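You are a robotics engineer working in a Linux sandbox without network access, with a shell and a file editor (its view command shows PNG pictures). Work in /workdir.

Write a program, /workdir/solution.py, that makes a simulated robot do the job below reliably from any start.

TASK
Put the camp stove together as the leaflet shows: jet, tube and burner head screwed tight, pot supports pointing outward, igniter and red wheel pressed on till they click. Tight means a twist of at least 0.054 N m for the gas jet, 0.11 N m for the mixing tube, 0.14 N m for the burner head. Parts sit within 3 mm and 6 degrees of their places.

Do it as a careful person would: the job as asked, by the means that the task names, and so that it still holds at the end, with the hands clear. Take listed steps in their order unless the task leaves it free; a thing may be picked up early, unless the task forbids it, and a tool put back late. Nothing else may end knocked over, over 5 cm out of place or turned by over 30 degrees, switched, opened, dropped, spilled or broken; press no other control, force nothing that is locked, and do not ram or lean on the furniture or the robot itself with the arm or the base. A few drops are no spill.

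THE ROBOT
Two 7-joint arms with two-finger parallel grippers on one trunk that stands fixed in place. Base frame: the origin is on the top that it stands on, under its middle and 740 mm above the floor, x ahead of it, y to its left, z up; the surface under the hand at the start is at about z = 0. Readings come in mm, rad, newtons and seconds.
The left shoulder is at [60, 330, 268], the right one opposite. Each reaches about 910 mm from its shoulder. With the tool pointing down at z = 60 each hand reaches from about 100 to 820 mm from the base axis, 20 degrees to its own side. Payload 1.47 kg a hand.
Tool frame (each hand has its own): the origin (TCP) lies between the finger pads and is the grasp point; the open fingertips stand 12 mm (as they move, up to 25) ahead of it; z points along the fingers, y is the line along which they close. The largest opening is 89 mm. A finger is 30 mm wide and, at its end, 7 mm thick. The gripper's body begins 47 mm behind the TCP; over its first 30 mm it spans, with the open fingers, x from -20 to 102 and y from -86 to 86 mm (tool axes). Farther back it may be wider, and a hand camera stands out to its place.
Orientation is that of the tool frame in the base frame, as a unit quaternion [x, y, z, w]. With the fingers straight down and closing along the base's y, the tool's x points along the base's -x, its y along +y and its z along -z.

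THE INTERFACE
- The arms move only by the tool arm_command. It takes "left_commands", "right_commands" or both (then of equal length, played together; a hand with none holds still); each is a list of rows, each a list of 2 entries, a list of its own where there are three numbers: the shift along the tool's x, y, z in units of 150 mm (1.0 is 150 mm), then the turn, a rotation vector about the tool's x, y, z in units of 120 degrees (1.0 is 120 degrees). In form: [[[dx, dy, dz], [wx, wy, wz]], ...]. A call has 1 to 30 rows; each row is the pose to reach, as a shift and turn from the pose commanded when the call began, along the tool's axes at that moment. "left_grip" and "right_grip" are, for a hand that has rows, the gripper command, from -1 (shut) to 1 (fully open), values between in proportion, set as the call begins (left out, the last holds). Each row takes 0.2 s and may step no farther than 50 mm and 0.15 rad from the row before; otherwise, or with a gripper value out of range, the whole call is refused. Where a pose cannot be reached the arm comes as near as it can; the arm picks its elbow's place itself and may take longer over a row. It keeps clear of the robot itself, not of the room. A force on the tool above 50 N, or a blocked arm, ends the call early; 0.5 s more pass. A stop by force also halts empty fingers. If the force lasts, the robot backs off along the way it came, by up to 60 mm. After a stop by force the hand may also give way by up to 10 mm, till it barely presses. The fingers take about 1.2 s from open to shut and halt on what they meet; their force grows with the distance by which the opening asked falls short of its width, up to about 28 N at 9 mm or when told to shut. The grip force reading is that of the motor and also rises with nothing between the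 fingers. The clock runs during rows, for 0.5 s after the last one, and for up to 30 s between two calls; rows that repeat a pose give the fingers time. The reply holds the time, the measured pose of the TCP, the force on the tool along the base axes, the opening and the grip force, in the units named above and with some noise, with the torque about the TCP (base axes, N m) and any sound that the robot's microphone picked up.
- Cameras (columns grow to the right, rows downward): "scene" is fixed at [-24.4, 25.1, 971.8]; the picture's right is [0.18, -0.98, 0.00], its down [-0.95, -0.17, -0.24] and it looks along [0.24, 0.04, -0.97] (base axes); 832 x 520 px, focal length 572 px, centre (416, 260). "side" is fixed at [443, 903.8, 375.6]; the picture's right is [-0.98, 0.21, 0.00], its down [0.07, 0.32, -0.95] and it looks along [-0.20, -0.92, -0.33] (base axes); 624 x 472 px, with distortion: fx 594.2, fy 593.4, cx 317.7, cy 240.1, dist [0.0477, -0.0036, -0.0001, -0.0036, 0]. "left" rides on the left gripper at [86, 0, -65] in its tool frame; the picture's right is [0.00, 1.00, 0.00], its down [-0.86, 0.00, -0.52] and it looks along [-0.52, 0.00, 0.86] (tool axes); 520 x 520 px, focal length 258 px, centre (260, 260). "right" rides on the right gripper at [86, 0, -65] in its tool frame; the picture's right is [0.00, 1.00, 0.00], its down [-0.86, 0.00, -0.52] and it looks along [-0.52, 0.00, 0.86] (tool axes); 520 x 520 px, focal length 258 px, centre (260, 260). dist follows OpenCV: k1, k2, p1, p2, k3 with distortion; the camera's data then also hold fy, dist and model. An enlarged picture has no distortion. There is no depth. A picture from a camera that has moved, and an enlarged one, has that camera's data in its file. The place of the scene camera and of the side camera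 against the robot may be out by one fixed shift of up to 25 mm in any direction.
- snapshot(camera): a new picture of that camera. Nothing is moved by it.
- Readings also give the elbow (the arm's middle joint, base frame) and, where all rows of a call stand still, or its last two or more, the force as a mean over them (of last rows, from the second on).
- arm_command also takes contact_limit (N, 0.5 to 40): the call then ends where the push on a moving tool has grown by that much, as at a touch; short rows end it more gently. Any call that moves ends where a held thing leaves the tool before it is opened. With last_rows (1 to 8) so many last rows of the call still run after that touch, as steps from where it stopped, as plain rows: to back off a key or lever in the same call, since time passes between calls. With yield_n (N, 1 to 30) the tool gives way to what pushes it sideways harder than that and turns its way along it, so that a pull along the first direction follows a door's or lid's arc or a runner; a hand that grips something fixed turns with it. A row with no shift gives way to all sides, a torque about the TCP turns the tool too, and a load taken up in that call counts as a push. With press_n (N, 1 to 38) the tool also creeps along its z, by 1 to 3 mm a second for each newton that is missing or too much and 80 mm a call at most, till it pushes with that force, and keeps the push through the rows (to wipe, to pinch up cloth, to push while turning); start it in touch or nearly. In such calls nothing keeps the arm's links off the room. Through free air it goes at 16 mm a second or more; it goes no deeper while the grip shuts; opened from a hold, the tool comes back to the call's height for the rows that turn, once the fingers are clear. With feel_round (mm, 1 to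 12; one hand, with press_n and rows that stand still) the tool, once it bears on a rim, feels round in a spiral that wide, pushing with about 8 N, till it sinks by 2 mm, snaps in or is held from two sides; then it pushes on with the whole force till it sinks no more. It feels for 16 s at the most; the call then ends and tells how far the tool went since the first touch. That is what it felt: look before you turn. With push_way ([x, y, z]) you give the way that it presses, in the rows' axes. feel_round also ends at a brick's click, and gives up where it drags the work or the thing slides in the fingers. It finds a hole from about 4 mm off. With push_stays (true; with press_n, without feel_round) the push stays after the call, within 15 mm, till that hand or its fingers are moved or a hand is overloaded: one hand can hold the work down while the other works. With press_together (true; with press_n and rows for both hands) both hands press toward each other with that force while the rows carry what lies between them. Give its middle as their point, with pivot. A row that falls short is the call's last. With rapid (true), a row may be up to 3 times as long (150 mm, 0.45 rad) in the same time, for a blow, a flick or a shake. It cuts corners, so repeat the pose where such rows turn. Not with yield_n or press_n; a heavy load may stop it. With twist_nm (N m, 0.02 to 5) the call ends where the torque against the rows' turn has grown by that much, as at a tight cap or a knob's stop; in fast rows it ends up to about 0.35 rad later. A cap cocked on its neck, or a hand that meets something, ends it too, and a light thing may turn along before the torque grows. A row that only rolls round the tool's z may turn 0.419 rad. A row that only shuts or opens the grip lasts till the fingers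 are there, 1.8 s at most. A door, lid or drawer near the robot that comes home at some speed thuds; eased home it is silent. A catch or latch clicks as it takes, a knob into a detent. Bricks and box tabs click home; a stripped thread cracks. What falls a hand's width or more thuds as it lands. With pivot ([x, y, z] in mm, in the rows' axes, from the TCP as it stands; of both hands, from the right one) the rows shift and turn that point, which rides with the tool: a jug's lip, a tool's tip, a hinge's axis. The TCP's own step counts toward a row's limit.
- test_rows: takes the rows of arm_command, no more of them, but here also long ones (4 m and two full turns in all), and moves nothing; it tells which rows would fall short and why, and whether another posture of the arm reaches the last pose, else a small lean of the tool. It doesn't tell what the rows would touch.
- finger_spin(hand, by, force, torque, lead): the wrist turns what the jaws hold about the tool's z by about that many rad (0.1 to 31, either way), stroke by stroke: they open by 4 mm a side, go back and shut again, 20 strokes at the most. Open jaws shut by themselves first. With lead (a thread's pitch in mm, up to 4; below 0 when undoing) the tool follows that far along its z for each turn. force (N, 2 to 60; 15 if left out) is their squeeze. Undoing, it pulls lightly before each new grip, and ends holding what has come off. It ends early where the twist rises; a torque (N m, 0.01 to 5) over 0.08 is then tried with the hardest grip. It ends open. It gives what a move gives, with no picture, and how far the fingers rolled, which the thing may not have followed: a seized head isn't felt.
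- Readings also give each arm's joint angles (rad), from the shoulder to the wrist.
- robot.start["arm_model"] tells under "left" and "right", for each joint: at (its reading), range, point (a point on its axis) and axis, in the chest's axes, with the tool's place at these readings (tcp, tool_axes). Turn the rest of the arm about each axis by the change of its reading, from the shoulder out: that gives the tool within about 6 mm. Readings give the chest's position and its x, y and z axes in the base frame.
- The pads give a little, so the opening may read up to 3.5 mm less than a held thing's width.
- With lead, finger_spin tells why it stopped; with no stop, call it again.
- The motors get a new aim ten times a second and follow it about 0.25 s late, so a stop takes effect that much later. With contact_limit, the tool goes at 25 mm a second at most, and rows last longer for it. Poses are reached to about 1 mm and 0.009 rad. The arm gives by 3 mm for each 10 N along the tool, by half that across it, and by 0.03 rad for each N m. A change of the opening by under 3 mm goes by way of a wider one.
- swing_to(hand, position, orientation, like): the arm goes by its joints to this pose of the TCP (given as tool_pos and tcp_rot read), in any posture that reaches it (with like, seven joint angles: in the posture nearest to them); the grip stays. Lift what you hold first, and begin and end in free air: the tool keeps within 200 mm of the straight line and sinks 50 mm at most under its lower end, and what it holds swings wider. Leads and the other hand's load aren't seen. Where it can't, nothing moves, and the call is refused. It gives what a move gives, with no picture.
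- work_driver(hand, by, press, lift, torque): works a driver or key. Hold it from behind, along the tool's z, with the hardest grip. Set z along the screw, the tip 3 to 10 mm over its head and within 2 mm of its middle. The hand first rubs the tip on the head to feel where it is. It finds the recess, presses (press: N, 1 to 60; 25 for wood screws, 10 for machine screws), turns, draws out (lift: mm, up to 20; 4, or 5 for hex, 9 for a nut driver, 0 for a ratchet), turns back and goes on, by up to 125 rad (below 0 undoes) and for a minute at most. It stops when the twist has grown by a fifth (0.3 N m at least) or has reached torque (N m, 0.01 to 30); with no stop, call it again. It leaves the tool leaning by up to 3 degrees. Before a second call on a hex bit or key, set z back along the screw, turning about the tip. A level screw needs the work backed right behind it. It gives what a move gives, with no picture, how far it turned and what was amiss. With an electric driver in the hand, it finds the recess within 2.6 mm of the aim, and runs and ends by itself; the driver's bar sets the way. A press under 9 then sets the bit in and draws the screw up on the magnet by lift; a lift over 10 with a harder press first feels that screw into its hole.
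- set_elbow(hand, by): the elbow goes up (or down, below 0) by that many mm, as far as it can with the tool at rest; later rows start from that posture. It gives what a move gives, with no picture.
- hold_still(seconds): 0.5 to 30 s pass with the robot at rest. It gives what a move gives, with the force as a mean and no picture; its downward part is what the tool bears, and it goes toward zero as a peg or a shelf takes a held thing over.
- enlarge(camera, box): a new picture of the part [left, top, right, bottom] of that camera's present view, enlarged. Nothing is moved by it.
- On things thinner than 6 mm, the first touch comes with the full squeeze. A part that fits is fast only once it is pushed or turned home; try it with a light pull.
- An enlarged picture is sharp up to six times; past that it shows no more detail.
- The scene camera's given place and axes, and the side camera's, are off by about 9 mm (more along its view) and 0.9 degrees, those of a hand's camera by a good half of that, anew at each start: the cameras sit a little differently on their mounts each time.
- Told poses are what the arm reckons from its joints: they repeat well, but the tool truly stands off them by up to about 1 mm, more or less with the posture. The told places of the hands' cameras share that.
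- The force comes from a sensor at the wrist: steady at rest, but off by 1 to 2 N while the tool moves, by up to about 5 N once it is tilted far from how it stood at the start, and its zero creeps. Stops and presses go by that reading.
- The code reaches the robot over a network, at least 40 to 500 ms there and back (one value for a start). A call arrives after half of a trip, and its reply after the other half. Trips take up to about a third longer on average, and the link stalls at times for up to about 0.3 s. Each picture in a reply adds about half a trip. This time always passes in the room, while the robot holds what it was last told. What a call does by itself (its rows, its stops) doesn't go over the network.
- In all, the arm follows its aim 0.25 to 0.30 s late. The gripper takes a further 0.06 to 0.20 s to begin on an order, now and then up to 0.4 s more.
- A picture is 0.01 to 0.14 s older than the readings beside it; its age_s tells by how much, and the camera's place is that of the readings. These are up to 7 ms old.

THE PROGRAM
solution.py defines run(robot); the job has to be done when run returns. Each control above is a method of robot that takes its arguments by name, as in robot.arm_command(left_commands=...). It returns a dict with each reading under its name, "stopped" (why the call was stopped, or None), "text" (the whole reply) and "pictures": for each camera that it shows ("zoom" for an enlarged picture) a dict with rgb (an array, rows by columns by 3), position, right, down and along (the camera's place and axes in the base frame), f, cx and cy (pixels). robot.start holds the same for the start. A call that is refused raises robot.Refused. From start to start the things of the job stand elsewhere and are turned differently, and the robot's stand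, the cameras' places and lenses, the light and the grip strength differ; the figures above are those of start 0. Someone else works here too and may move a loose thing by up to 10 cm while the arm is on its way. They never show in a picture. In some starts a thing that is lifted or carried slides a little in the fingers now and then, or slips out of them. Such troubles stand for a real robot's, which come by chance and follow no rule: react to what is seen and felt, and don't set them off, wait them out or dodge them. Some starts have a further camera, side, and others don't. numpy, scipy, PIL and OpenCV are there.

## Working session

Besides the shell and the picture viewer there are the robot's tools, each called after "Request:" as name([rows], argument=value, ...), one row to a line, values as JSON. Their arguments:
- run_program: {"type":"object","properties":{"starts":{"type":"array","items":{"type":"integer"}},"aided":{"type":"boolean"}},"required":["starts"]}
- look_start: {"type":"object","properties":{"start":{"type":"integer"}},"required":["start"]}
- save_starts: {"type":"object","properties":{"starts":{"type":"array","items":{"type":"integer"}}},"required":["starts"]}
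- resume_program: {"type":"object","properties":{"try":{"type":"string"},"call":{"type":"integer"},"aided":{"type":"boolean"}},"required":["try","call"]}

Start 0 reads:
clock: 0.0
left_tool_pos: [434.4, 160.7, 260.9]
left_tcp_rot: [-0.001, 1.0, 0.0, 0.0]
left_contact_force: [0.0, 0.0, 0.0]
left_wrist_torque: [0.0, 0.0, 0.0]
left_gripper_width: 88.7
left_gripper_force: 0.0
left_joint angles: [0.686, -0.223, -0.239, 2.175, -0.058, 1.185, -2.667]
left_elbow: [56.1, 349.0, 564.9]
right_tool_pos: [440.1, -142.8, 296.0]
right_tcp_rot: [-0.001, 1.0, 0.0, 0.0]
right_contact_force: [0.0, 0.0, 0.0]
right_wrist_torque: [0.0, 0.0, 0.0]
right_gripper_width: 88.7
right_gripper_force: 0.1
right_joint angles: [1.456, -0.311, -0.876, 2.039, -0.246, 1.314, -2.475]
right_elbow: [94.0, -392.0, 557.1]
chest position: [-0.1, 0.0, 268.0]
chest axes: [[1.0, 0.0004, 0.0], [-0.0004, 1.0, 0.0], [0.0, 0.0, 1.0]]
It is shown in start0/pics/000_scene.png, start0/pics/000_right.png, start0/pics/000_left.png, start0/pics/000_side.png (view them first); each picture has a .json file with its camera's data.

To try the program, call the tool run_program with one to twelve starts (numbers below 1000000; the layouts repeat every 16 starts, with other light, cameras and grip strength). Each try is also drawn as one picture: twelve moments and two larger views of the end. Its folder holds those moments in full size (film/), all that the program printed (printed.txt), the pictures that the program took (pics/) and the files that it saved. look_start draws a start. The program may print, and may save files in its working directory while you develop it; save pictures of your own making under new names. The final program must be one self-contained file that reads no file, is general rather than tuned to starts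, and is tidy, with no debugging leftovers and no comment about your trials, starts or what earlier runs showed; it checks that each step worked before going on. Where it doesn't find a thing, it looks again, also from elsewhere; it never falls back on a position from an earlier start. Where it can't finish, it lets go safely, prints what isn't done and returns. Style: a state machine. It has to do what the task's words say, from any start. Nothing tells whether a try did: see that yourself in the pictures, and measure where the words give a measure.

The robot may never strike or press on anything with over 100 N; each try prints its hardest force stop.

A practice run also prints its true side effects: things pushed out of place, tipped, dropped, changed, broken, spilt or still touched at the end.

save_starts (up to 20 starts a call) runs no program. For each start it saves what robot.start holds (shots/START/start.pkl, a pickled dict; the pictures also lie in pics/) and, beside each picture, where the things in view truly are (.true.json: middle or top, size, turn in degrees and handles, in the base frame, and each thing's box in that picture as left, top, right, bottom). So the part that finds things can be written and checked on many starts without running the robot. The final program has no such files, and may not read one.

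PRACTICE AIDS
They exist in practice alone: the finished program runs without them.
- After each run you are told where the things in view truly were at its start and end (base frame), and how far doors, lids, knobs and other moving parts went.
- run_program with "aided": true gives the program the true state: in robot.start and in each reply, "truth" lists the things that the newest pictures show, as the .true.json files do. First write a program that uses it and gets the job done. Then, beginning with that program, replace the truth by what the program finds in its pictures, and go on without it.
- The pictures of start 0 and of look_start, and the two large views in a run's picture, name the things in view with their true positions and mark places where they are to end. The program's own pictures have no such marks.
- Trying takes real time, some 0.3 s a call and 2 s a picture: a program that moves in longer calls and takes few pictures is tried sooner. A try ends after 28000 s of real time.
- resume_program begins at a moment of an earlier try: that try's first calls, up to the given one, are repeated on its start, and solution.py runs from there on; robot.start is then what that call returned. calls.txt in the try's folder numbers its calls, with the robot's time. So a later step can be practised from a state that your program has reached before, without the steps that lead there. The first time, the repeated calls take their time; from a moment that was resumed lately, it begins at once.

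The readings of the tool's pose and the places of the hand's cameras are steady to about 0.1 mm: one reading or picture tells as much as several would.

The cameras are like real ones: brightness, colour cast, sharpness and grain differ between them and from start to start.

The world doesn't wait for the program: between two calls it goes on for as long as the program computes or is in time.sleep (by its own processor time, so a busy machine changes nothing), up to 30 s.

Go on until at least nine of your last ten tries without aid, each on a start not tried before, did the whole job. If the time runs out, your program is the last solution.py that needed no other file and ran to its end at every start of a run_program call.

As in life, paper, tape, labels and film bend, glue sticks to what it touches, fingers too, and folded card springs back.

```bash
cd /workdir; ls -laR . | head -50; cat start0/pics/*.json; nproc; free -g; python3 -V; pip list 2>/dev/null
```

```text
.:
total 16
drwxr-xr-x  4 agent agent 4096 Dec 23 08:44 .
drwxr-xr-x 22 root  root  4096 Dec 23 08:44 ..
drwxr-xr-x  2 agent agent 4096 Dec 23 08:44 pics
drwxr-xr-x  3 agent agent 4096 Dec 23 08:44 start0

./pics:
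total 8
drwxr-xr-x 2 agent agent 4096 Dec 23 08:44 .
drwxr-xr-x 4 agent agent 4096 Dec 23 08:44 ..

./start0:
total 12
drwxr-xr-x 3 agent agent 4096 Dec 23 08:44 .
drwxr-xr-x 4 agent agent 4096 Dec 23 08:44 ..
drwxr-xr-x 2 agent agent 4096 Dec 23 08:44 pics

./start0/pics:
total 1612
drwxr-xr-x 2 agent agent   4096 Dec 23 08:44 .
drwxr-xr-x 3 agent agent   4096 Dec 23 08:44 ..
-rw-r--r-- 1 agent agent    192 Jan  1  1970 000_left.json
-rw-r--r-- 1 agent agent 315464 Jan  1  1970 000_left.png
-rw-r--r-- 1 agent agent    193 Jan  1  1970 000_right.json
-rw-r--r-- 1 agent agent 332057 Jan  1  1970 000_right.png
-rw-r--r-- 1 agent agent    193 Jan  1  1970 000_scene.json
-rw-r--r-- 1 agent agent 558172 Jan  1  1970 000_scene.png
-rw-r--r-- 1 agent agent    274 Jan  1  1970 000_side.json
-rw-r--r-- 1 agent agent 408882 Jan  1  1970 000_side.png
{"position": [348.4, 160.0, 325.9], "right": [-0.0019, 1.0, 0.0004], "down": [0.8553, 0.0015, 0.5182], "along": [0.5182, 0.0013, -0.8553], "f": 257.7, "cx": 260.0, "cy": 260.0, "age_s": 0.031}{"position": [353.3, -143.1, 360.5], "right": [-0.0021, 1.0, 0.0003], "down": [0.8556, 0.0017, 0.5176], "along": [0.5176, 0.0013, -0.8556], "f": 257.7, "cx": 260.0, "cy": 260.0, "age_s": 0.037}{"position": [-24.4, 25.1, 971.8], "right": [0.1774, -0.9841, 0.0], "down": [-0.9549, -0.1721, -0.242], "along": [0.2381, 0.0429, -0.9703], "f": 571.6, "cx": 416.0, "cy": 260.0, "age_s": 0.071}{"position": [443.0, 903.8, 375.6], "right": [-0.9771, 0.2126, 0.0], "down": [0.0691, 0.3177, -0.9457], "along": [-0.2011, -0.924, -0.3252], "f": 594.2, "cx": 317.7, "cy": 240.1, "fy": 593.4, "dist": [0.0477, -0.0036, -0.0001, -0.0036, 0], "model": "radial", "age_s": 0.085}2
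               total        used        free      shared  buff/cache   available
Mem:               3           0           3           0           0           3
Swap:              0           0           0
Python 3.13.15
```

View /workdir/start0/pics/000_scene.png

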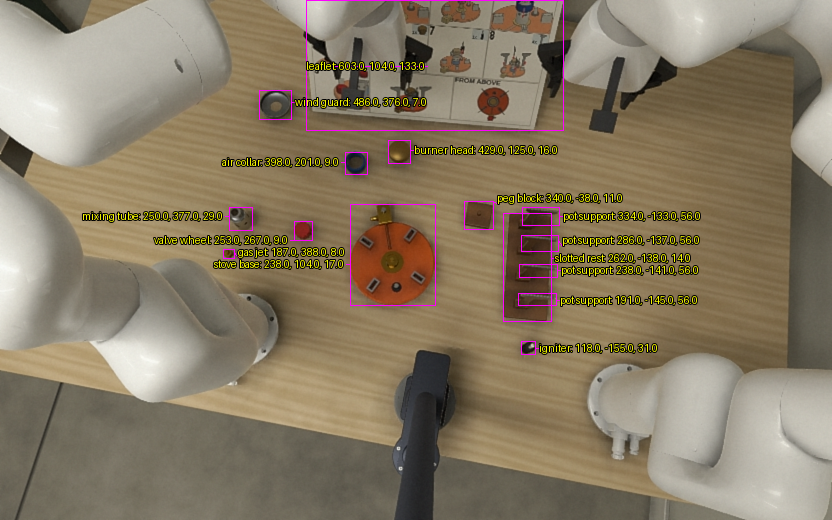

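View /workdir/start0/pics/000_right.png

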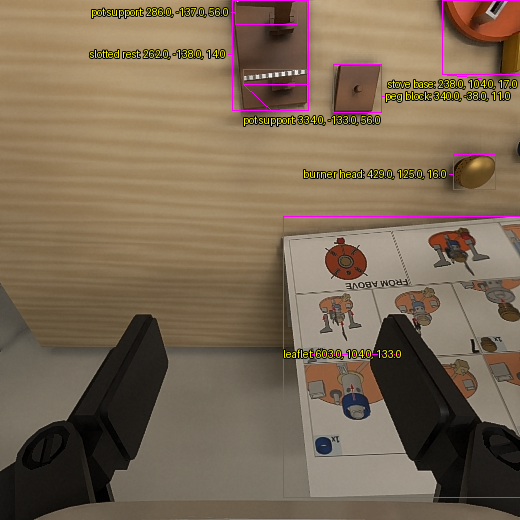

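View /workdir/start0/pics/000_left.png

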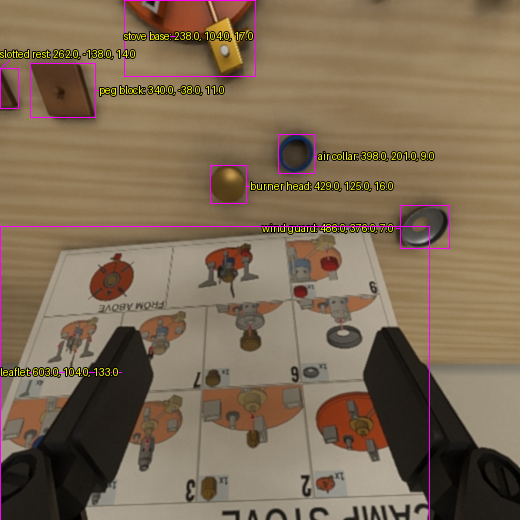

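View /workdir/start0/pics/000_side.png

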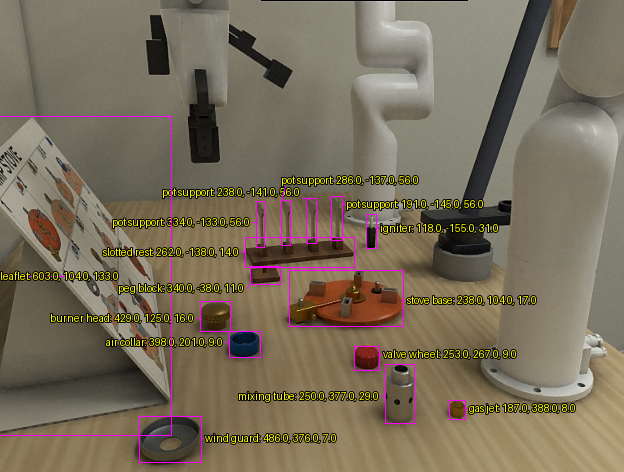

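Request:
save_starts(starts=[0,1,2,3,4,5,6,7,8,9,10,11,12,13,14,15])

```text
shots/0: start.pkl, pics/000_scene.true.json, pics/000_right.true.json, pics/000_left.true.json, pics/000_side.true.json
shots/1: start.pkl, pics/000_scene.true.json, pics/000_right.true.json, pics/000_left.true.json, pics/000_side.true.json
shots/2: start.pkl, pics/000_scene.true.json, pics/000_right.true.json, pics/000_left.true.json, pics/000_side.true.json
shots/3: start.pkl, pics/000_scene.true.json, pics/000_right.true.json, pics/000_left.true.json, pics/000_side.true.json
shots/4: start.pkl, pics/000_scene.true.json, pics/000_right.true.json, pics/000_left.true.json, pics/000_side.true.json
shots/5: start.pkl, pics/000_scene.true.json, pics/000_right.true.json, pics/000_left.true.json, pics/000_side.true.json
shots/6: start.pkl, pics/000_scene.true.json, pics/000_right.true.json, pics/000_left.true.json, pics/000_side.true.json
shots/7: start.pkl, pics/000_scene.true.json, pics/000_right.true.json, pics/000_left.true.json, pics/000_side.true.json
shots/8: start.pkl, pics/000_scene.true.json, pics/000_right.true.json, pics/000_left.true.json, pics/000_side.true.json
shots/9: start.pkl, pics/000_scene.true.json, pics/000_right.true.json, pics/000_left.true.json, pics/000_side.true.json
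shots/10: start.pkl, pics/000_scene.true.json, pics/000_right.true.json, pics/000_left.true.json, pics/000_side.true.json
shots/11: start.pkl, pics/000_scene.true.json, pics/000_right.true.json, pics/000_left.true.json, pics/000_side.true.json
shots/12: start.pkl, pics/000_scene.true.json, pics/000_right.true.json, pics/000_left.true.json, pics/000_side.true.json
shots/13: start.pkl, pics/000_scene.true.json, pics/000_right.true.json, pics/000_left.true.json, pics/000_side.true.json
shots/14: start.pkl, pics/000_scene.true.json, pics/000_right.true.json, pics/000_left.true.json, pics/000_side.true.json
shots/15: start.pkl, pics/000_scene.true.json, pics/000_right.true.json, pics/000_left.true.json, pics/000_side.true.json
```

```bash
cd /workdir; ls shots/0 shots/0/pics; cat shots/0/pics/000_scene.true.json; echo; python3 -c "
import pickle
d=pickle.load(open('shots/0/start.pkl','rb'))
for k,v in d.items():
    if k=='pictures':
        for c,p in v.items(): print(c,{a:(b.shape if hasattr(b,'shape') else b) for a,b in p.items()})
    else: print(k,':',v)
"; python3 -c "import cv2,scipy,numpy,PIL;print(cv2.__version__,scipy.__version__,numpy.__version__,PIL.__version__)"; python3 -c "import matplotlib" ; python3 -c "import sklearn"; python3 -c "import torch"; which gcc g++ cc
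```

```text
shots/0:
pics
start.pkl

shots/0/pics:
000_left.json
000_left.png
000_left.true.json
000_right.json
000_right.png
000_right.true.json
000_scene.json
000_scene.png
000_scene.true.json
000_side.json
000_side.png
000_side.true.json
{"time_s": 0.0, "things": [{"name": "stove base", "centre": [238.0, 104.0, 17.0], "size": [150.0, 181.0, 34.0], "yaw": 110.0, "tilt": 0, "foot_top_z": [0.0, 34.0], "box": [350, 204, 435, 305]}, {"name": "air collar", "centre": [398.0, 201.0, 9.0], "size": [39.0, 39.0, 17.0], "yaw": 167.0, "tilt": 0, "foot_top_z": [0.0, 17.0], "box": [345, 152, 367, 174]}, {"name": "wind guard", "centre": [486.0, 376.0, 7.0], "size": [58.0, 58.0, 13.0], "yaw": 162.0, "tilt": 0, "foot_top_z": [0.0, 13.0], "box": [259, 90, 291, 119]}, {"name": "pot support", "centre": [191.0, -145.0, 56.0], "size": [53.0, 3.0, 92.0], "yaw": -85.0, "tilt": 2, "foot_top_z": [9.0, 103.0], "box": [518, 293, 556, 305]}, {"name": "pot support", "centre": [238.0, -141.0, 56.0], "size": [53.0, 3.0, 92.0], "yaw": -85.0, "tilt": 2, "foot_top_z": [9.0, 103.0], "box": [519, 264, 557, 277]}, {"name": "pot support", "centre": [286.0, -137.0, 56.0], "size": [53.0, 3.0, 92.0], "yaw": -85.0, "tilt": 2, "foot_top_z": [9.0, 103.0], "box": [521, 235, 558, 251]}, {"name": "pot support", "centre": [334.0, -133.0, 56.0], "size": [53.0, 3.0, 92.0], "yaw": -85.0, "tilt": 2, "foot_top_z": [9.0, 103.0], "box": [522, 207, 559, 225]}, {"name": "gas jet", "centre": [187.0, 388.0, 8.0], "size": [16.0, 14.0, 16.0], "yaw": 4.0, "tilt": 0, "foot_top_z": [0.0, 16.0], "box": [223, 249, 234, 258]}, {"name": "mixing tube", "centre": [250.0, 377.0, 29.0], "size": [29.0, 29.0, 57.0], "yaw": 30.0, "tilt": 0, "foot_top_z": [0.0, 57.0], "box": [229, 207, 252, 230]}, {"name": "burner head", "centre": [429.0, 125.0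, 16.0], "size": [40.0, 40.0, 31.0], "yaw": 153.0, "tilt": 0, "foot_top_z": [0.0, 31.0], "box": [388, 140, 410, 163]}, {"name": "igniter", "centre": [118.0, -155.0, 31.0], "size": [18.0, 18.0, 61.0], "yaw": -125.0, "tilt": 0, "foot_top_z": [0.0, 61.0], "box": [521, 341, 535, 354]}, {"name": "valve wheel", "centre": [253.0, 267.0, 9.0], "size": [30.0, 30.0, 18.0], "yaw": -25.0, "tilt": 0, "foot_top_z": [0.0, 18.0], "box": [294, 221, 312, 240]}, {"name": "leaflet", "centre": [603.0, 104.0, 133.0], "size": [420.0, 193.0, 265.0], "yaw": -85.0, "tilt": 0, "foot_top_z": [0.0, 265.0], "box": [306, 0, 563, 130]}, {"name": "peg block", "centre": [340.0, -38.0, 11.0], "size": [45.0, 45.0, 21.0], "yaw": -90.0, "tilt": 0, "foot_top_z": [0.0, 21.0], "box": [464, 201, 493, 229]}, {"name": "slotted rest", "centre": [262.0, -138.0, 14.0], "size": [75.0, 190.0, 28.0], "yaw": -85.0, "tilt": 0, "foot_top_z": [0.0, 28.0], "box": [503, 213, 551, 321]}]}
stopped : None
text : clock: 0.0
left_tool_pos: [434.4, 160.7, 260.9]
left_tcp_rot: [-0.001, 1.0, 0.0, 0.0]
left_contact_force: [0.0, 0.0, 0.0]
left_wrist_torque: [0.0, 0.0, 0.0]
left_gripper_width: 88.7
left_gripper_force: 0.0
left_joint angles: [0.686, -0.223, -0.239, 2.175, -0.058, 1.185, -2.667]
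left_elbow: [56.1, 349.0, 564.9]
right_tool_pos: [440.1, -142.8, 296.0]
right_tcp_rot: [-0.001, 1.0, 0.0, 0.0]
right_contact_force: [0.0, 0.0, 0.0]
right_wrist_torque: [0.0, 0.0, 0.0]
right_gripper_width: 88.7
right_gripper_force: 0.1
right_joint angles: [1.456, -0.311, -0.876, 2.039, -0.246, 1.314, -2.475]
right_elbow: [94.0, -392.0, 557.1]
chest position: [-0.1, 0.0, 268.0]
chest axes: [[1.0, 0.0004, 0.0], [-0.0004, 1.0, 0.0], [0.0, 0.0, 1.0]]
clock : 0.0
left_tool_pos : [434.4, 160.7, 260.9]
left_tcp_rot : [-0.001, 1.0, 0.0, 0.0]
left_contact_force : [0.0, 0.0, 0.0]
left_wrist_torque : [0.0, 0.0, 0.0]
left_gripper_width : 88.7
left_gripper_force : 0.0
left_joint angles : [0.686, -0.223, -0.239, 2.175, -0.058, 1.185, -2.667]
left_elbow : [56.1, 349.0, 564.9]
right_tool_pos : [440.1, -142.8, 296.0]
right_tcp_rot : [-0.001, 1.0, 0.0, 0.0]
right_contact_force : [0.0, 0.0, 0.0]
right_wrist_torque : [0.0, 0.0, 0.0]
right_gripper_width : 88.7
right_gripper_force : 0.1
right_joint angles : [1.456, -0.311, -0.876, 2.039, -0.246, 1.314, -2.475]
right_elbow : [94.0, -392.0, 557.1]
chest position : [-0.1, 0.0, 268.0]
chest axes : [[1.0, 0.0004, 0.0], [-0.0004, 1.0, 0.0], [0.0, 0.0, 1.0]]
scene {'position': (3,), 'right': (3,), 'down': (3,), 'along': (3,), 'f': 571.6, 'cx': 416.0, 'cy': 260.0, 'age_s': 0.071, 'rgb': (520, 832, 3)}
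right {'position': (3,), 'right': (3,), 'down': (3,), 'along': (3,), 'f': 257.7, 'cx': 260.0, 'cy': 260.0, 'age_s': 0.037, 'rgb': (520, 520, 3)}
left {'position': (3,), 'right': (3,), 'down': (3,), 'along': (3,), 'f': 257.7, 'cx': 260.0, 'cy': 260.0, 'age_s': 0.031, 'rgb': (520, 520, 3)}
side {'position': (3,), 'right': (3,), 'down': (3,), 'along': (3,), 'f': 594.2, 'cx': 317.7, 'cy': 240.1, 'fy': 593.4, 'dist': (5,), 'model': 'radial', 'age_s': 0.085, 'rgb': (472, 624, 3)}
arm_model : {'left': {'at': [0.68574, -0.22288, -0.23946, 2.17398, -0.05707, 1.18438, -2.66721], 'range': [[-3.05433, 3.05433], [-2.02458, 2.05949], [-3.05433, 3.05433], [-0.05236, 3.15905], [-3.05433, 3.05433], [-1.65806, 3.10669], [-3.05433, 3.05433]], 'point': [[60.0, 330.0, 0.0], [60.0, 330.0, 0.0], [9.9, 371.0, 285.8], [56.3, 349.1, 297.1], [366.6, 195.1, 239.8], [366.6, 195.1, 239.8], [434.3, 160.5, 142.9]], 'axis': [[0.0, 0.0, -1.0], [0.6332, 0.774, 0.0], [0.1711, -0.14, -0.9753], [0.4361, 0.8984, -0.0524], [-0.8246, 0.4223, 0.3764], [0.456, 0.89, 0.0004], [-0.0007, -0.0001, 1.0]], 'slides': [False, False, False, False, False, False, False], 'tcp': [434.4, 160.5, -6.9], 'tool_axes': [[-1.0, -0.0009, -0.0007], [-0.0009, 1.0, 0.0001], [0.0007, 0.0001, -1.0]]}, 'right': {'at': [1.45508, -0.31119, -0.87598, 2.03837, -0.24592, 1.31406, -2.47523], 'range': [[-3.05433, 3.05433], [-2.02458, 2.05949], [-3.05433, 3.05433], [-0.05236, 3.15905], [-3.05433, 3.05433], [-1.65806, 3.10669], [-3.05433, 3.05433]], 'point': [[60.0, -330.0, 0.0], [60.0, -330.0, 0.0], [49.6, -419.1, 279.0], [93.4, -392.0, 289.3], [380.3, -190.1, 274.9], [380.3, -190.1, 274.9], [440.0, -143.1, 177.9]], 'axis': [[0.0, 0.0, 1.0], [-0.9933, 0.1155, 0.0], [-0.0354, -0.3042, 0.952], [-0.5515, 0.8003, 0.2352], [0.7599, 0.5983, -0.2541], [-0.6187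, 0.7857, -0.0002], [0.0, -0.0002, -1.0]], 'slides': [False, False, False, False, False, False, False], 'tcp': [440.0, -143.1, 28.1], 'tool_axes': [[-1.0, -0.0006, 0.0], [-0.0006, 1.0, -0.0002], [0.0, -0.0002, -1.0]]}}
4.12.0 1.16.1 2.3.5 12.3.0Traceback (most recent call last):
  File "<string>", line 1, in <module>
    import matplotlib
ModuleNotFoundError: No module named 'matplotlib'
Traceback (most recent call last):
  File "<string>", line 1, in <module>
    import sklearn
ModuleNotFoundError: No module named 'sklearn'
Traceback (most recent call last):
  File "<string>", line 1, in <module>
    import torch
ModuleNotFoundError: No module named 'torch'
which: no gcc in (/usr/local/sbin:/usr/local/bin:/usr/sbin:/usr/bin:/sbin:/bin)
which: no g++ in (/usr/local/sbin:/usr/local/bin:/usr/sbin:/usr/bin:/sbin:/bin)
which: no cc in (/usr/local/sbin:/usr/local/bin:/usr/sbin:/usr/bin:/sbin:/bin)
```

```bash
cd /workdir; cat > /tmp/a.py <<'E'
import json,pickle,numpy as np,cv2
for s in range(16):
    th={}
    for c in ['scene','side','left','right']:
        try: t=json.load(open(f'shots/{s}/pics/000_{c}.true.json'))
        except: continue
        for x in t['things']: th[(x['name'],tuple(x['centre']))]=x
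    d=pickle.load(open(f'shots/{s}/start.pkl','rb'))
    print('START',s,list(d['pictures']),d['left_tool_pos'],d['right_tool_pos'],d['chest position'], np.round(d['pictures']['scene']['position']), d['pictures']['scene']['f'], d['pictures']['left']['f'])
    for k,x in sorted(th.items()): print('   ',x['name'],x['centre'],x['size'],x['yaw'],x['tilt'],x['foot_top_z'],{k:v for k,v in x.items() if k not in ('name','centre','size','yaw','tilt','foot_top_z','box')} or '')
ims=[pickle.load(open(f'shots/{s}/start.pkl','rb'))['pictures']['scene']['rgb'] for s in range(16)]
for k in range(4):
    m=np.vstack([np.hstack(ims[4*k:4*k+2]),np.hstack(ims[4*k+2:4*k+4])])
    cv2.imwrite(f'/tmp/m{k}.png',m[...,::-1])
E
python3 /tmp/a.py
```

```text
START 0 ['scene', 'right', 'left', 'side'] [434.4, 160.7, 260.9] [440.1, -142.8, 296.0] [-0.1, 0.0, 268.0] [-24.  25. 972.] 571.6 257.7
    air collar [398.0, 201.0, 9.0] [39.0, 39.0, 17.0] 167.0 0 [0.0, 17.0] 
    burner head [429.0, 125.0, 16.0] [40.0, 40.0, 31.0] 153.0 0 [0.0, 31.0] 
    gas jet [187.0, 388.0, 8.0] [16.0, 14.0, 16.0] 4.0 0 [0.0, 16.0] 
    igniter [118.0, -155.0, 31.0] [18.0, 18.0, 61.0] -125.0 0 [0.0, 61.0] 
    leaflet [603.0, 104.0, 133.0] [420.0, 193.0, 265.0] -85.0 0 [0.0, 265.0] 
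    mixing tube [250.0, 377.0, 29.0] [29.0, 29.0, 57.0] 30.0 0 [0.0, 57.0] 
    peg block [340.0, -38.0, 11.0] [45.0, 45.0, 21.0] -90.0 0 [0.0, 21.0] 
    pot support [191.0, -145.0, 56.0] [53.0, 3.0, 92.0] -85.0 2 [9.0, 103.0] 
    pot support [238.0, -141.0, 56.0] [53.0, 3.0, 92.0] -85.0 2 [9.0, 103.0] 
    pot support [286.0, -137.0, 56.0] [53.0, 3.0, 92.0] -85.0 2 [9.0, 103.0] 
    pot support [334.0, -133.0, 56.0] [53.0, 3.0, 92.0] -85.0 2 [9.0, 103.0] 
    slotted rest [262.0, -138.0, 14.0] [75.0, 190.0, 28.0] -85.0 0 [0.0, 28.0] 
    stove base [238.0, 104.0, 17.0] [150.0, 181.0, 34.0] 110.0 0 [0.0, 34.0] 
    valve wheel [253.0, 267.0, 9.0] [30.0, 30.0, 18.0] -25.0 0 [0.0, 18.0] 
    wind guard [486.0, 376.0, 7.0] [58.0, 58.0, 13.0] 162.0 0 [0.0, 13.0] 
START 1 ['scene', 'right', 'left', 'side'] [385.4, 68.2, 327.1] [427.2, -284.6, 275.0] [-0.0, -0.0, 268.0] [ -11. -173.  962.] 714.3 257.7
    air collar [164.0, 346.0, 9.0] [39.0, 39.0, 17.0] 165.0 0 [0.0, 17.0] 
    burner head [387.0, 137.0, 16.0] [40.0, 40.0, 31.0] -47.0 0 [0.0, 31.0] 
    gas jet [357.0, -153.0, 8.0] [16.0, 14.0, 16.0] -10.0 0 [0.0, 16.0] 
    igniter [388.0, 33.0, 31.0] [18.0, 18.0, 61.0] 169.0 0 [0.0, 61.0] 
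    leaflet [572.0, -41.0, 133.0] [420.0, 193.0, 265.0] -79.0 0 [0.0, 265.0] 
    mixing tube [404.0, 236.0, 29.0] [29.0, 29.0, 57.0] 153.0 0 [0.0, 57.0] 
    peg block [290.0, -138.0, 11.0] [45.0, 45.0, 21.0] -90.0 0 [0.0, 21.0] 
    pot support [225.0, -242.0, 56.0] [53.0, 3.0, 92.0] -90.0 2 [9.0, 103.0] 
    pot support [273.0, -242.0, 56.0] [53.0, 3.0, 92.0] -90.0 2 [9.0, 103.0] 
    pot support [321.0, -242.0, 56.0] [53.0, 3.0, 92.0] -90.0 2 [9.0, 103.0] 
    pot support [369.0, -243.0, 56.0] [53.0, 3.0, 92.0] -90.0 2 [9.0, 103.0] 
    slotted rest [297.0, -241.0, 14.0] [75.0, 190.0, 28.0] -90.0 0 [0.0, 28.0] 
    stove base [214.0, 46.0, 17.0] [150.0, 181.0, 34.0] 58.0 0 [0.0, 34.0] 
    valve wheel [91.0, -179.0, 9.0] [30.0, 30.0, 18.0] -173.0 0 [0.0, 18.0] 
    wind guard [388.0, 345.0, 7.0] [58.0, 58.0, 13.0] -116.0 0 [0.0, 13.0] 
START 2 ['scene', 'right', 'left', 'side'] [399.0, 235.6, 293.4] [451.7, -97.4, 255.3] [0.0, -0.1, 268.0] [ 64. -76. 963.] 634.7 257.7
    air collar [410.0, 40.0, 9.0] [39.0, 39.0, 17.0] 121.0 0 [0.0, 17.0] 
    burner head [148.0, 251.0, 16.0] [40.0, 40.0, 31.0] -178.0 0 [0.0, 31.0] 
    gas jet [76.0, -76.0, 8.0] [16.0, 14.0, 16.0] 19.0 0 [0.0, 16.0] 
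    igniter [299.0, -263.0, 31.0] [18.0, 18.0, 61.0] 27.0 0 [0.0, 61.0] 
    leaflet [570.0, 56.0, 133.0] [420.0, 193.0, 265.0] -93.0 0 [0.0, 265.0] 
    mixing tube [355.0, 184.0, 29.0] [29.0, 29.0, 57.0] -28.0 0 [0.0, 57.0] 
    peg block [290.0, -88.0, 11.0] [45.0, 45.0, 21.0] -90.0 0 [0.0, 21.0] 
    pot support [167.0, -166.0, 56.0] [53.0, 3.0, 92.0] -92.0 2 [9.0, 103.0] 
    pot support [215.0, -168.0, 56.0] [53.0, 3.0, 92.0] -92.0 2 [9.0, 103.0] 
    pot support [263.0, -170.0, 56.0] [53.0, 3.0, 92.0] -92.0 2 [9.0, 103.0] 
    pot support [311.0, -172.0, 56.0] [53.0, 3.0, 92.0] -92.0 2 [9.0, 103.0] 
    slotted rest [239.0, -168.0, 14.0] [75.0, 190.0, 28.0] -92.0 0 [0.0, 28.0] 
    stove base [153.0, 100.0, 17.0] [150.0, 181.0, 34.0] -7.0 0 [0.0, 34.0] 
    valve wheel [327.0, 74.0, 9.0] [30.0, 30.0, 18.0] 139.0 0 [0.0, 18.0] 
    wind guard [394.0, 287.0, 7.0] [58.0, 58.0, 13.0] 37.0 0 [0.0, 13.0] 
START 3 ['scene', 'right', 'left', 'side'] [441.2, 138.1, 276.9] [427.8, -176.9, 261.4] [0.0, 0.1, 268.1] [-28.  82. 996.] 664.3 257.7
    air collar [330.0, 370.0, 9.0] [39.0, 39.0, 17.0] 167.0 0 [0.0, 17.0] 
    burner head [235.0, 207.0, 16.0] [40.0, 40.0, 31.0] 94.0 0 [0.0, 31.0] 
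    gas jet [214.0, 269.0, 8.0] [16.0, 14.0, 16.0] 154.0 0 [0.0, 16.0] 
    igniter [141.0, 129.0, 31.0] [18.0, 18.0, 61.0] 3.0 0 [0.0, 61.0] 
    leaflet [549.0, 96.0, 133.0] [420.0, 193.0, 265.0] -87.0 0 [0.0, 265.0] 
    mixing tube [252.0, 350.0, 29.0] [29.0, 29.0, 57.0] -128.0 0 [0.0, 57.0] 
    peg block [290.0, -88.0, 11.0] [45.0, 45.0, 21.0] -90.0 0 [0.0, 21.0] 
    pot support [71.0, -146.0, 56.0] [53.0, 3.0, 92.0] -105.0 2 [9.0, 103.0] 
    pot support [117.0, -159.0, 56.0] [53.0, 3.0, 92.0] -105.0 2 [9.0, 103.0] 
    pot support [164.0, -171.0, 56.0] [53.0, 3.0, 92.0] -105.0 2 [9.0, 103.0] 
    pot support [210.0, -183.0, 56.0] [53.0, 3.0, 92.0] -105.0 2 [9.0, 103.0] 
    slotted rest [141.0, -164.0, 14.0] [75.0, 190.0, 28.0] -105.0 0 [0.0, 28.0] 
    stove base [272.0, 40.0, 17.0] [150.0, 181.0, 34.0] -88.0 0 [0.0, 34.0] 
    valve wheel [177.0, -277.0, 9.0] [30.0, 30.0, 18.0] -66.0 0 [0.0, 18.0] 
    wind guard [21.0, 175.0, 7.0] [58.0, 58.0, 13.0] 58.0 0 [0.0, 13.0] 
START 4 ['scene', 'right', 'left', 'side'] [408.7, 217.2, 280.9] [379.3, -96.6, 311.9] [-0.1, -0.0, 268.0] [-99.  76. 978.] 714.3 257.7
    air collar [388.0, 248.0, 9.0] [39.0, 39.0, 17.0] -134.0 0 [0.0, 17.0] 
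    burner head [401.0, 130.0, 16.0] [40.0, 40.0, 31.0] 153.0 0 [0.0, 31.0] 
    gas jet [46.0, 203.0, 8.0] [16.0, 14.0, 16.0] 154.0 0 [0.0, 16.0] 
    igniter [357.0, 75.0, 31.0] [18.0, 18.0, 61.0] 79.0 0 [0.0, 61.0] 
    leaflet [591.0, 137.0, 133.0] [420.0, 193.0, 265.0] -90.0 0 [0.0, 265.0] 
    mixing tube [121.0, 202.0, 29.0] [29.0, 29.0, 57.0] -172.0 0 [0.0, 57.0] 
    peg block [290.0, -38.0, 11.0] [45.0, 45.0, 21.0] -90.0 0 [0.0, 21.0] 
    pot support [103.0, -121.0, 56.0] [53.0, 3.0, 92.0] -94.0 2 [9.0, 103.0] 
    pot support [150.0, -124.0, 56.0] [53.0, 3.0, 92.0] -94.0 2 [9.0, 103.0] 
    pot support [198.0, -127.0, 56.0] [53.0, 3.0, 92.0] -94.0 2 [9.0, 103.0] 
    pot support [246.0, -131.0, 56.0] [53.0, 3.0, 92.0] -94.0 2 [9.0, 103.0] 
    slotted rest [174.0, -125.0, 14.0] [75.0, 190.0, 28.0] -94.0 0 [0.0, 28.0] 
    stove base [211.0, 88.0, 17.0] [150.0, 181.0, 34.0] 95.0 0 [0.0, 34.0] 
    valve wheel [427.0, -162.0, 9.0] [30.0, 30.0, 18.0] -71.0 0 [0.0, 18.0] 
    wind guard [278.0, 350.0, 7.0] [58.0, 58.0, 13.0] -17.0 0 [0.0, 13.0] 
START 5 ['scene', 'right', 'left', 'side'] [405.9, 222.0, 316.4] [432.2, -166.2, 260.7] [0.2, -0.1, 268.2] [  8. 168. 997.] 714.3 257.7
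    air collar [415.0, 386.0, 9.0] [39.0, 39.0, 17.0] -81.0 0 [0.0, 17.0] 
    burner head [425.0, 89.0, 16.0] [40.0, 40.0, 31.0] 153.0 0 [0.0, 31.0] 
    gas jet [325.0, -38.0, 8.0] [16.0, 14.0, 16.0] 74.0 0 [0.0, 16.0] 
    igniter [235.0, 281.0, 31.0] [18.0, 18.0, 61.0] 47.0 0 [0.0, 61.0] 
    leaflet [631.0, 255.0, 133.0] [420.0, 193.0, 265.0] -84.0 0 [0.0, 265.0] 
    mixing tube [468.0, 447.0, 29.0] [29.0, 29.0, 57.0] 151.0 0 [0.0, 57.0] 
    peg block [340.0, 12.0, 11.0] [45.0, 45.0, 21.0] -90.0 0 [0.0, 21.0] 
    pot support [216.0, -139.0, 56.0] [53.0, 3.0, 92.0] -83.0 2 [9.0, 103.0] 
    pot support [264.0, -133.0, 56.0] [53.0, 3.0, 92.0] -83.0 2 [9.0, 103.0] 
    pot support [312.0, -127.0, 56.0] [53.0, 3.0, 92.0] -83.0 2 [9.0, 103.0] 
    pot support [359.0, -121.0, 56.0] [53.0, 3.0, 92.0] -83.0 2 [9.0, 103.0] 
    slotted rest [288.0, -129.0, 14.0] [75.0, 190.0, 28.0] -83.0 0 [0.0, 28.0] 
    stove base [275.0, 139.0, 17.0] [150.0, 181.0, 34.0] -91.0 0 [0.0, 34.0] 
    valve wheel [421.0, 28.0, 9.0] [30.0, 30.0, 18.0] 13.0 0 [0.0, 18.0] 
    wind guard [240.0, 397.0, 7.0] [58.0, 58.0, 13.0] 122.0 0 [0.0, 13.0] 
START 6 ['scene', 'right', 'left', 'side'] [462.5, -13.1, 323.5] [407.1, -494.7, 295.5] [-0.2, 0.1, 267.9] [158. -83. 971.] 588.4 257.7
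    air collar [367.0, -45.0, 9.0] [39.0, 39.0, 17.0] -114.0 0 [0.0, 17.0] 
    burner head [251.0, -141.0, 16.0] [40.0, 40.0, 31.0] 111.0 0 [0.0, 31.0] 
    gas jet [231.0, -312.0, 8.0] [16.0, 14.0, 16.0] -99.0 0 [0.0, 16.0] 
    igniter [396.0, -434.0, 31.0] [18.0, 18.0, 61.0] 138.0 0 [0.0, 61.0] 
    leaflet [630.0, -34.0, 133.0] [420.0, 193.0, 265.0] -47.0 0 [0.0, 265.0] 
    mixing tube [494.0, -194.0, 29.0] [29.0, 29.0, 57.0] -94.0 0 [0.0, 57.0] 
    peg block [515.0, -317.0, 11.0] [45.0, 45.0, 21.0] -45.0 0 [0.0, 21.0] 
    pot support [433.0, -550.0, 56.0] [53.0, 3.0, 92.0] -46.0 2 [9.0, 103.0] 
    pot support [467.0, -517.0, 56.0] [53.0, 3.0, 92.0] -46.0 2 [9.0, 103.0] 
    pot support [502.0, -483.0, 56.0] [53.0, 3.0, 92.0] -46.0 2 [9.0, 103.0] 
    pot support [536.0, -450.0, 56.0] [53.0, 3.0, 92.0] -46.0 2 [9.0, 103.0] 
    slotted rest [484.0, -499.0, 14.0] [75.0, 190.0, 28.0] -46.0 0 [0.0, 28.0] 
    stove base [363.0, -268.0, 17.0] [150.0, 181.0, 34.0] -52.0 0 [0.0, 34.0] 
    valve wheel [597.0, -244.0, 9.0] [30.0, 30.0, 18.0] -7.0 0 [0.0, 18.0] 
    wind guard [99.0, -183.0, 7.0] [58.0, 58.0, 13.0] -101.0 0 [0.0, 13.0] 
START 7 ['scene', 'right', 'left', 'side'] [550.1, 307.1, 255.1] [371.2, -125.5, 305.0] [0.1, 0.0, 268.0] [ -62.  137. 1014.] 512.6 257.7
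    air collar [475.0, 196.0, 9.0] [39.0, 39.0, 17.0] 77.0 0 [0.0, 17.0] 
    burner head [73.0, 71.0, 16.0] [40.0, 40.0, 31.0] -99.0 0 [0.0, 31.0] 
    gas jet [221.0, 229.0, 8.0] [16.0, 14.0, 16.0] 0.0 0 [0.0, 16.0] 
    igniter [358.0, -249.0, 31.0] [18.0, 18.0, 61.0] 141.0 0 [0.0, 61.0] 
    leaflet [635.0, 171.0, 133.0] [420.0, 193.0, 265.0] -97.0 0 [0.0, 265.0] 
    mixing tube [263.0, 263.0, 29.0] [29.0, 29.0, 57.0] -4.0 0 [0.0, 57.0] 
    peg block [340.0, -38.0, 11.0] [45.0, 45.0, 21.0] -90.0 0 [0.0, 21.0] 
    pot support [210.0, -128.0, 56.0] [53.0, 3.0, 92.0] -93.0 2 [9.0, 103.0] 
    pot support [258.0, -131.0, 56.0] [53.0, 3.0, 92.0] -93.0 2 [9.0, 103.0] 
    pot support [306.0, -134.0, 56.0] [53.0, 3.0, 92.0] -93.0 2 [9.0, 103.0] 
    pot support [354.0, -137.0, 56.0] [53.0, 3.0, 92.0] -93.0 2 [9.0, 103.0] 
    slotted rest [282.0, -131.0, 14.0] [75.0, 190.0, 28.0] -93.0 0 [0.0, 28.0] 
    stove base [275.0, 114.0, 17.0] [150.0, 181.0, 34.0] 83.0 0 [0.0, 34.0] 
    valve wheel [174.0, -13.0, 9.0] [30.0, 30.0, 18.0] -23.0 0 [0.0, 18.0] 
    wind guard [260.0, 412.0, 7.0] [58.0, 58.0, 13.0] -158.0 0 [0.0, 13.0] 
START 8 ['scene', 'right', 'left', 'side'] [430.4, 170.8, 283.8] [372.1, -120.4, 308.4] [0.0, -0.1, 268.0] [-130.  119.  979.] 714.3 257.7
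    air collar [417.0, 269.0, 9.0] [39.0, 39.0, 17.0] -57.0 0 [0.0, 17.0] 
    burner head [323.0, 220.0, 16.0] [40.0, 40.0, 31.0] -146.0 0 [0.0, 31.0] 
    gas jet [249.0, -53.0, 8.0] [16.0, 14.0, 16.0] -162.0 0 [0.0, 16.0] 
    igniter [443.0, -86.0, 31.0] [18.0, 18.0, 61.0] -2.0 0 [0.0, 61.0] 
    leaflet [599.0, 131.0, 133.0] [420.0, 193.0, 265.0] -88.0 0 [0.0, 265.0] 
    mixing tube [125.0, 234.0, 29.0] [29.0, 29.0, 57.0] 33.0 0 [0.0, 57.0] 
    peg block [340.0, -88.0, 11.0] [45.0, 45.0, 21.0] -90.0 0 [0.0, 21.0] 
    pot support [143.0, -201.0, 56.0] [53.0, 3.0, 92.0] -80.0 2 [9.0, 103.0] 
    pot support [191.0, -193.0, 56.0] [53.0, 3.0, 92.0] -80.0 2 [9.0, 103.0] 
    pot support [238.0, -185.0, 56.0] [53.0, 3.0, 92.0] -80.0 2 [9.0, 103.0] 
    pot support [285.0, -176.0, 56.0] [53.0, 3.0, 92.0] -80.0 2 [9.0, 103.0] 
    slotted rest [214.0, -187.0, 14.0] [75.0, 190.0, 28.0] -80.0 0 [0.0, 28.0] 
    stove base [308.0, 76.0, 17.0] [150.0, 181.0, 34.0] -107.0 0 [0.0, 34.0] 
    valve wheel [406.0, -182.0, 9.0] [30.0, 30.0, 18.0] 57.0 0 [0.0, 18.0] 
    wind guard [287.0, 406.0, 7.0] [58.0, 58.0, 13.0] -92.0 0 [0.0, 13.0] 
START 9 ['scene', 'right', 'left', 'side'] [425.7, 181.6, 301.9] [380.7, -95.2, 344.1] [-0.0, 0.2, 268.0] [-57. 156. 925.] 676.4 257.7
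    air collar [322.0, 285.0, 9.0] [39.0, 39.0, 17.0] 90.0 0 [0.0, 17.0] 
    burner head [235.0, 10.0, 16.0] [40.0, 40.0, 31.0] 20.0 0 [0.0, 31.0] 
    gas jet [264.0, 305.0, 8.0] [16.0, 14.0, 16.0] 30.0 0 [0.0, 16.0] 
    igniter [179.0, 50.0, 31.0] [18.0, 18.0, 61.0] -32.0 0 [0.0, 61.0] 
    leaflet [623.0, 77.0, 133.0] [420.0, 193.0, 265.0] -101.0 0 [0.0, 265.0] 
    mixing tube [316.0, 419.0, 29.0] [29.0, 29.0, 57.0] -170.0 0 [0.0, 57.0] 
    peg block [340.0, 12.0, 11.0] [45.0, 45.0, 21.0] -90.0 0 [0.0, 21.0] 
    pot support [191.0, -124.0, 56.0] [53.0, 3.0, 92.0] -87.0 2 [9.0, 103.0] 
    pot support [239.0, -122.0, 56.0] [53.0, 3.0, 92.0] -87.0 2 [9.0, 103.0] 
    pot support [287.0, -119.0, 56.0] [53.0, 3.0, 92.0] -87.0 2 [9.0, 103.0] 
    pot support [335.0, -117.0, 56.0] [53.0, 3.0, 92.0] -87.0 2 [9.0, 103.0] 
    slotted rest [263.0, -119.0, 14.0] [75.0, 190.0, 28.0] -87.0 0 [0.0, 28.0] 
    stove base [248.0, 156.0, 17.0] [150.0, 181.0, 34.0] 91.0 0 [0.0, 34.0] 
    valve wheel [420.0, 131.0, 9.0] [30.0, 30.0, 18.0] -32.0 0 [0.0, 18.0] 
    wind guard [230.0, 403.0, 7.0] [58.0, 58.0, 13.0] 153.0 0 [0.0, 13.0] 
START 10 ['scene', 'right', 'left', 'side'] [371.4, 122.6, 348.9] [430.4, -168.6, 240.3] [0.0, 0.0, 268.1] [   4. -142.  932.] 569.7 257.7
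    air collar [383.0, 392.0, 9.0] [39.0, 39.0, 17.0] -15.0 0 [0.0, 17.0] 
    burner head [196.0, 220.0, 16.0] [40.0, 40.0, 31.0] -112.0 0 [0.0, 31.0] 
    gas jet [440.0, 49.0, 8.0] [16.0, 14.0, 16.0] -128.0 0 [0.0, 16.0] 
    igniter [327.0, 173.0, 31.0] [18.0, 18.0, 61.0] -41.0 0 [0.0, 61.0] 
    leaflet [614.0, -1.0, 133.0] [420.0, 193.0, 265.0] -97.0 0 [0.0, 265.0] 
    mixing tube [213.0, 301.0, 29.0] [29.0, 29.0, 57.0] 143.0 0 [0.0, 57.0] 
    peg block [340.0, -38.0, 11.0] [45.0, 45.0, 21.0] -90.0 0 [0.0, 21.0] 
    pot support [136.0, -132.0, 56.0] [53.0, 3.0, 92.0] -89.0 2 [9.0, 103.0] 
    pot support [184.0, -131.0, 56.0] [53.0, 3.0, 92.0] -89.0 2 [9.0, 103.0] 
    pot support [232.0, -130.0, 56.0] [53.0, 3.0, 92.0] -89.0 2 [9.0, 103.0] 
    pot support [280.0, -129.0, 56.0] [53.0, 3.0, 92.0] -89.0 2 [9.0, 103.0] 
    slotted rest [208.0, -129.0, 14.0] [75.0, 190.0, 28.0] -89.0 0 [0.0, 28.0] 
    stove base [188.0, 23.0, 17.0] [150.0, 181.0, 34.0] 174.0 0 [0.0, 34.0] 
    valve wheel [323.0, -226.0, 9.0] [30.0, 30.0, 18.0] -92.0 0 [0.0, 18.0] 
    wind guard [372.0, 216.0, 7.0] [58.0, 58.0, 13.0] -155.0 0 [0.0, 13.0] 
START 11 ['scene', 'right', 'left', 'side'] [406.6, 220.7, 329.5] [382.4, -86.3, 319.1] [0.1, -0.1, 267.8] [  25.   89. 1012.] 653.5 257.7
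    air collar [356.0, 280.0, 9.0] [39.0, 39.0, 17.0] 101.0 0 [0.0, 17.0] 
    burner head [241.0, 265.0, 16.0] [40.0, 40.0, 31.0] -160.0 0 [0.0, 31.0] 
    gas jet [182.0, 277.0, 8.0] [16.0, 14.0, 16.0] 161.0 0 [0.0, 16.0] 
    igniter [431.0, -10.0, 31.0] [18.0, 18.0, 61.0] 174.0 0 [0.0, 61.0] 
    leaflet [604.0, -20.0, 133.0] [420.0, 193.0, 265.0] -85.0 0 [0.0, 265.0] 
    mixing tube [195.0, 406.0, 29.0] [29.0, 29.0, 57.0] -144.0 0 [0.0, 57.0] 
    peg block [340.0, -38.0, 11.0] [45.0, 45.0, 21.0] -90.0 0 [0.0, 21.0] 
    pot support [196.0, -122.0, 56.0] [53.0, 3.0, 92.0] -95.0 2 [9.0, 103.0] 
    pot support [244.0, -127.0, 56.0] [53.0, 3.0, 92.0] -95.0 2 [9.0, 103.0] 
    pot support [291.0, -131.0, 56.0] [53.0, 3.0, 92.0] -95.0 2 [9.0, 103.0] 
    pot support [339.0, -136.0, 56.0] [53.0, 3.0, 92.0] -95.0 2 [9.0, 103.0] 
    slotted rest [268.0, -128.0, 14.0] [75.0, 190.0, 28.0] -95.0 0 [0.0, 28.0] 
    stove base [247.0, 104.0, 17.0] [150.0, 181.0, 34.0] -84.0 0 [0.0, 34.0] 
    valve wheel [416.0, -264.0, 9.0] [30.0, 30.0, 18.0] -57.0 0 [0.0, 18.0] 
    wind guard [417.0, 389.0, 7.0] [58.0, 58.0, 13.0] -80.0 0 [0.0, 13.0] 
START 12 ['scene', 'right', 'left', 'side'] [367.4, 134.8, 344.5] [426.5, -180.0, 279.3] [-0.0, -0.1, 267.8] [  95.   42. 1292.] 714.3 257.7
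    air collar [171.0, 294.0, 9.0] [39.0, 39.0, 17.0] 93.0 0 [0.0, 17.0] 
    burner head [344.0, 259.0, 16.0] [40.0, 40.0, 31.0] -88.0 0 [0.0, 31.0] 
    gas jet [411.0, 67.0, 8.0] [16.0, 14.0, 16.0] -59.0 0 [0.0, 16.0] 
    igniter [132.0, -99.0, 31.0] [18.0, 18.0, 61.0] 94.0 0 [0.0, 61.0] 
    leaflet [645.0, 98.0, 133.0] [420.0, 193.0, 265.0] -84.0 0 [0.0, 265.0] 
    mixing tube [491.0, 72.0, 29.0] [29.0, 29.0, 57.0] 37.0 0 [0.0, 57.0] 
    peg block [340.0, -88.0, 11.0] [45.0, 45.0, 21.0] -90.0 0 [0.0, 21.0] 
    pot support [317.0, -192.0, 56.0] [53.0, 3.0, 92.0] -111.0 2 [9.0, 103.0] 
    pot support [362.0, -209.0, 56.0] [53.0, 3.0, 92.0] -111.0 2 [9.0, 103.0] 
    pot support [407.0, -226.0, 56.0] [53.0, 3.0, 92.0] -111.0 2 [9.0, 103.0] 
    pot support [452.0, -243.0, 56.0] [53.0, 3.0, 92.0] -111.0 2 [9.0, 103.0] 
    slotted rest [385.0, -216.0, 14.0] [75.0, 190.0, 28.0] -111.0 0 [0.0, 28.0] 
    stove base [266.0, 71.0, 17.0] [150.0, 181.0, 34.0] 102.0 0 [0.0, 34.0] 
    valve wheel [403.0, -99.0, 9.0] [30.0, 30.0, 18.0] -47.0 0 [0.0, 18.0] 
    wind guard [213.0, 224.0, 7.0] [58.0, 58.0, 13.0] -171.0 0 [0.0, 13.0] 
START 13 ['scene', 'right', 'left', 'side'] [462.4, -20.6, 317.1] [333.8, -441.4, 349.4] [0.1, 0.2, 267.7] [ 350. -266. 1020.] 619.4 257.7
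    air collar [79.0, -211.0, 9.0] [39.0, 39.0, 17.0] 11.0 0 [0.0, 17.0] 
    burner head [252.0, -106.0, 16.0] [40.0, 40.0, 31.0] 176.0 0 [0.0, 31.0] 
    gas jet [347.0, -337.0, 8.0] [16.0, 14.0, 16.0] -46.0 0 [0.0, 16.0] 
    igniter [586.0, -403.0, 31.0] [18.0, 18.0, 61.0] 59.0 0 [0.0, 61.0] 
    leaflet [609.0, -14.0, 133.0] [420.0, 193.0, 265.0] -56.0 0 [0.0, 265.0] 
    mixing tube [323.0, 3.0, 29.0] [29.0, 29.0, 57.0] 157.0 0 [0.0, 57.0] 
    peg block [515.0, -317.0, 11.0] [45.0, 45.0, 21.0] -45.0 0 [0.0, 21.0] 
    pot support [485.0, -567.0, 56.0] [53.0, 3.0, 92.0] -8.0 2 [9.0, 103.0] 
    pot support [492.0, -520.0, 56.0] [53.0, 3.0, 92.0] -8.0 2 [9.0, 103.0] 
    pot support [499.0, -472.0, 56.0] [53.0, 3.0, 92.0] -8.0 2 [9.0, 103.0] 
    pot support [506.0, -425.0, 56.0] [53.0, 3.0, 92.0] -8.0 2 [9.0, 103.0] 
    slotted rest [495.0, -496.0, 14.0] [75.0, 190.0, 28.0] -8.0 0 [0.0, 28.0] 
    stove base [427.0, -194.0, 17.0] [150.0, 181.0, 34.0] -43.0 0 [0.0, 34.0] 
    valve wheel [727.0, -383.0, 9.0] [30.0, 30.0, 18.0] 59.0 0 [0.0, 18.0] 
    wind guard [183.0, -331.0, 7.0] [58.0, 58.0, 13.0] 63.0 0 [0.0, 13.0] 
START 14 ['scene', 'right', 'left', 'side'] [400.9, 231.1, 302.2] [443.2, -134.1, 293.9] [0.2, 0.1, 268.0] [134. 199. 968.] 570.4 257.7
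    air collar [437.0, 87.0, 9.0] [39.0, 39.0, 17.0] -120.0 0 [0.0, 17.0] 
    burner head [342.0, 4.0, 16.0] [40.0, 40.0, 31.0] -173.0 0 [0.0, 31.0] 
    gas jet [357.0, -93.0, 8.0] [16.0, 14.0, 16.0] 14.0 0 [0.0, 16.0] 
    igniter [447.0, -180.0, 31.0] [18.0, 18.0, 61.0] -51.0 0 [0.0, 61.0] 
    leaflet [625.0, -101.0, 133.0] [420.0, 193.0, 265.0] -97.0 0 [0.0, 265.0] 
    mixing tube [263.0, -87.0, 29.0] [29.0, 29.0, 57.0] 115.0 0 [0.0, 57.0] 
    peg block [340.0, -188.0, 11.0] [45.0, 45.0, 21.0] -90.0 0 [0.0, 21.0] 
    pot support [130.0, -177.0, 56.0] [53.0, 3.0, 92.0] -99.0 2 [9.0, 103.0] 
    pot support [177.0, -184.0, 56.0] [53.0, 3.0, 92.0] -99.0 2 [9.0, 103.0] 
    pot support [225.0, -191.0, 56.0] [53.0, 3.0, 92.0] -99.0 2 [9.0, 103.0] 
    pot support [272.0, -198.0, 56.0] [53.0, 3.0, 92.0] -99.0 2 [9.0, 103.0] 
    slotted rest [201.0, -186.0, 14.0] [75.0, 190.0, 28.0] -99.0 0 [0.0, 28.0] 
    stove base [355.0, 265.0, 17.0] [150.0, 181.0, 34.0] 178.0 0 [0.0, 34.0] 
    valve wheel [175.0, -340.0, 9.0] [30.0, 30.0, 18.0] -70.0 0 [0.0, 18.0] 
    wind guard [49.0, 159.0, 7.0] [58.0, 58.0, 13.0] 107.0 0 [0.0, 13.0] 
START 15 ['scene', 'right', 'left', 'side'] [355.7, 165.1, 345.6] [400.1, -232.2, 337.6] [-0.1, -0.1, 267.9] [-41.  -5. 951.] 698.4 257.7
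    air collar [220.0, -70.0, 9.0] [39.0, 39.0, 17.0] -126.0 0 [0.0, 17.0] 
    burner head [406.0, 248.0, 16.0] [40.0, 40.0, 31.0] -28.0 0 [0.0, 31.0] 
    gas jet [467.0, -12.0, 8.0] [16.0, 14.0, 16.0] -115.0 0 [0.0, 16.0] 
    igniter [233.0, 163.0, 31.0] [18.0, 18.0, 61.0] -50.0 0 [0.0, 61.0] 
    leaflet [597.0, 89.0, 133.0] [420.0, 193.0, 265.0] -88.0 0 [0.0, 265.0] 
    mixing tube [416.0, 153.0, 29.0] [29.0, 29.0, 57.0] 74.0 0 [0.0, 57.0] 
    peg block [340.0, -88.0, 11.0] [45.0, 45.0, 21.0] -90.0 0 [0.0, 21.0] 
    pot support [217.0, -240.0, 56.0] [53.0, 3.0, 92.0] -86.0 2 [9.0, 103.0] 
    pot support [265.0, -237.0, 56.0] [53.0, 3.0, 92.0] -86.0 2 [9.0, 103.0] 
    pot support [313.0, -234.0, 56.0] [53.0, 3.0, 92.0] -86.0 2 [9.0, 103.0] 
    pot support [361.0, -230.0, 56.0] [53.0, 3.0, 92.0] -86.0 2 [9.0, 103.0] 
    slotted rest [289.0, -234.0, 14.0] [75.0, 190.0, 28.0] -86.0 0 [0.0, 28.0] 
    stove base [287.0, 56.0, 17.0] [150.0, 181.0, 34.0] -89.0 0 [0.0, 34.0] 
    valve wheel [508.0, -200.0, 9.0] [30.0, 30.0, 18.0] 18.0 0 [0.0, 18.0] 
    wind guard [232.0, 289.0, 7.0] [58.0, 58.0, 13.0] -107.0 0 [0.0, 13.0] 
```

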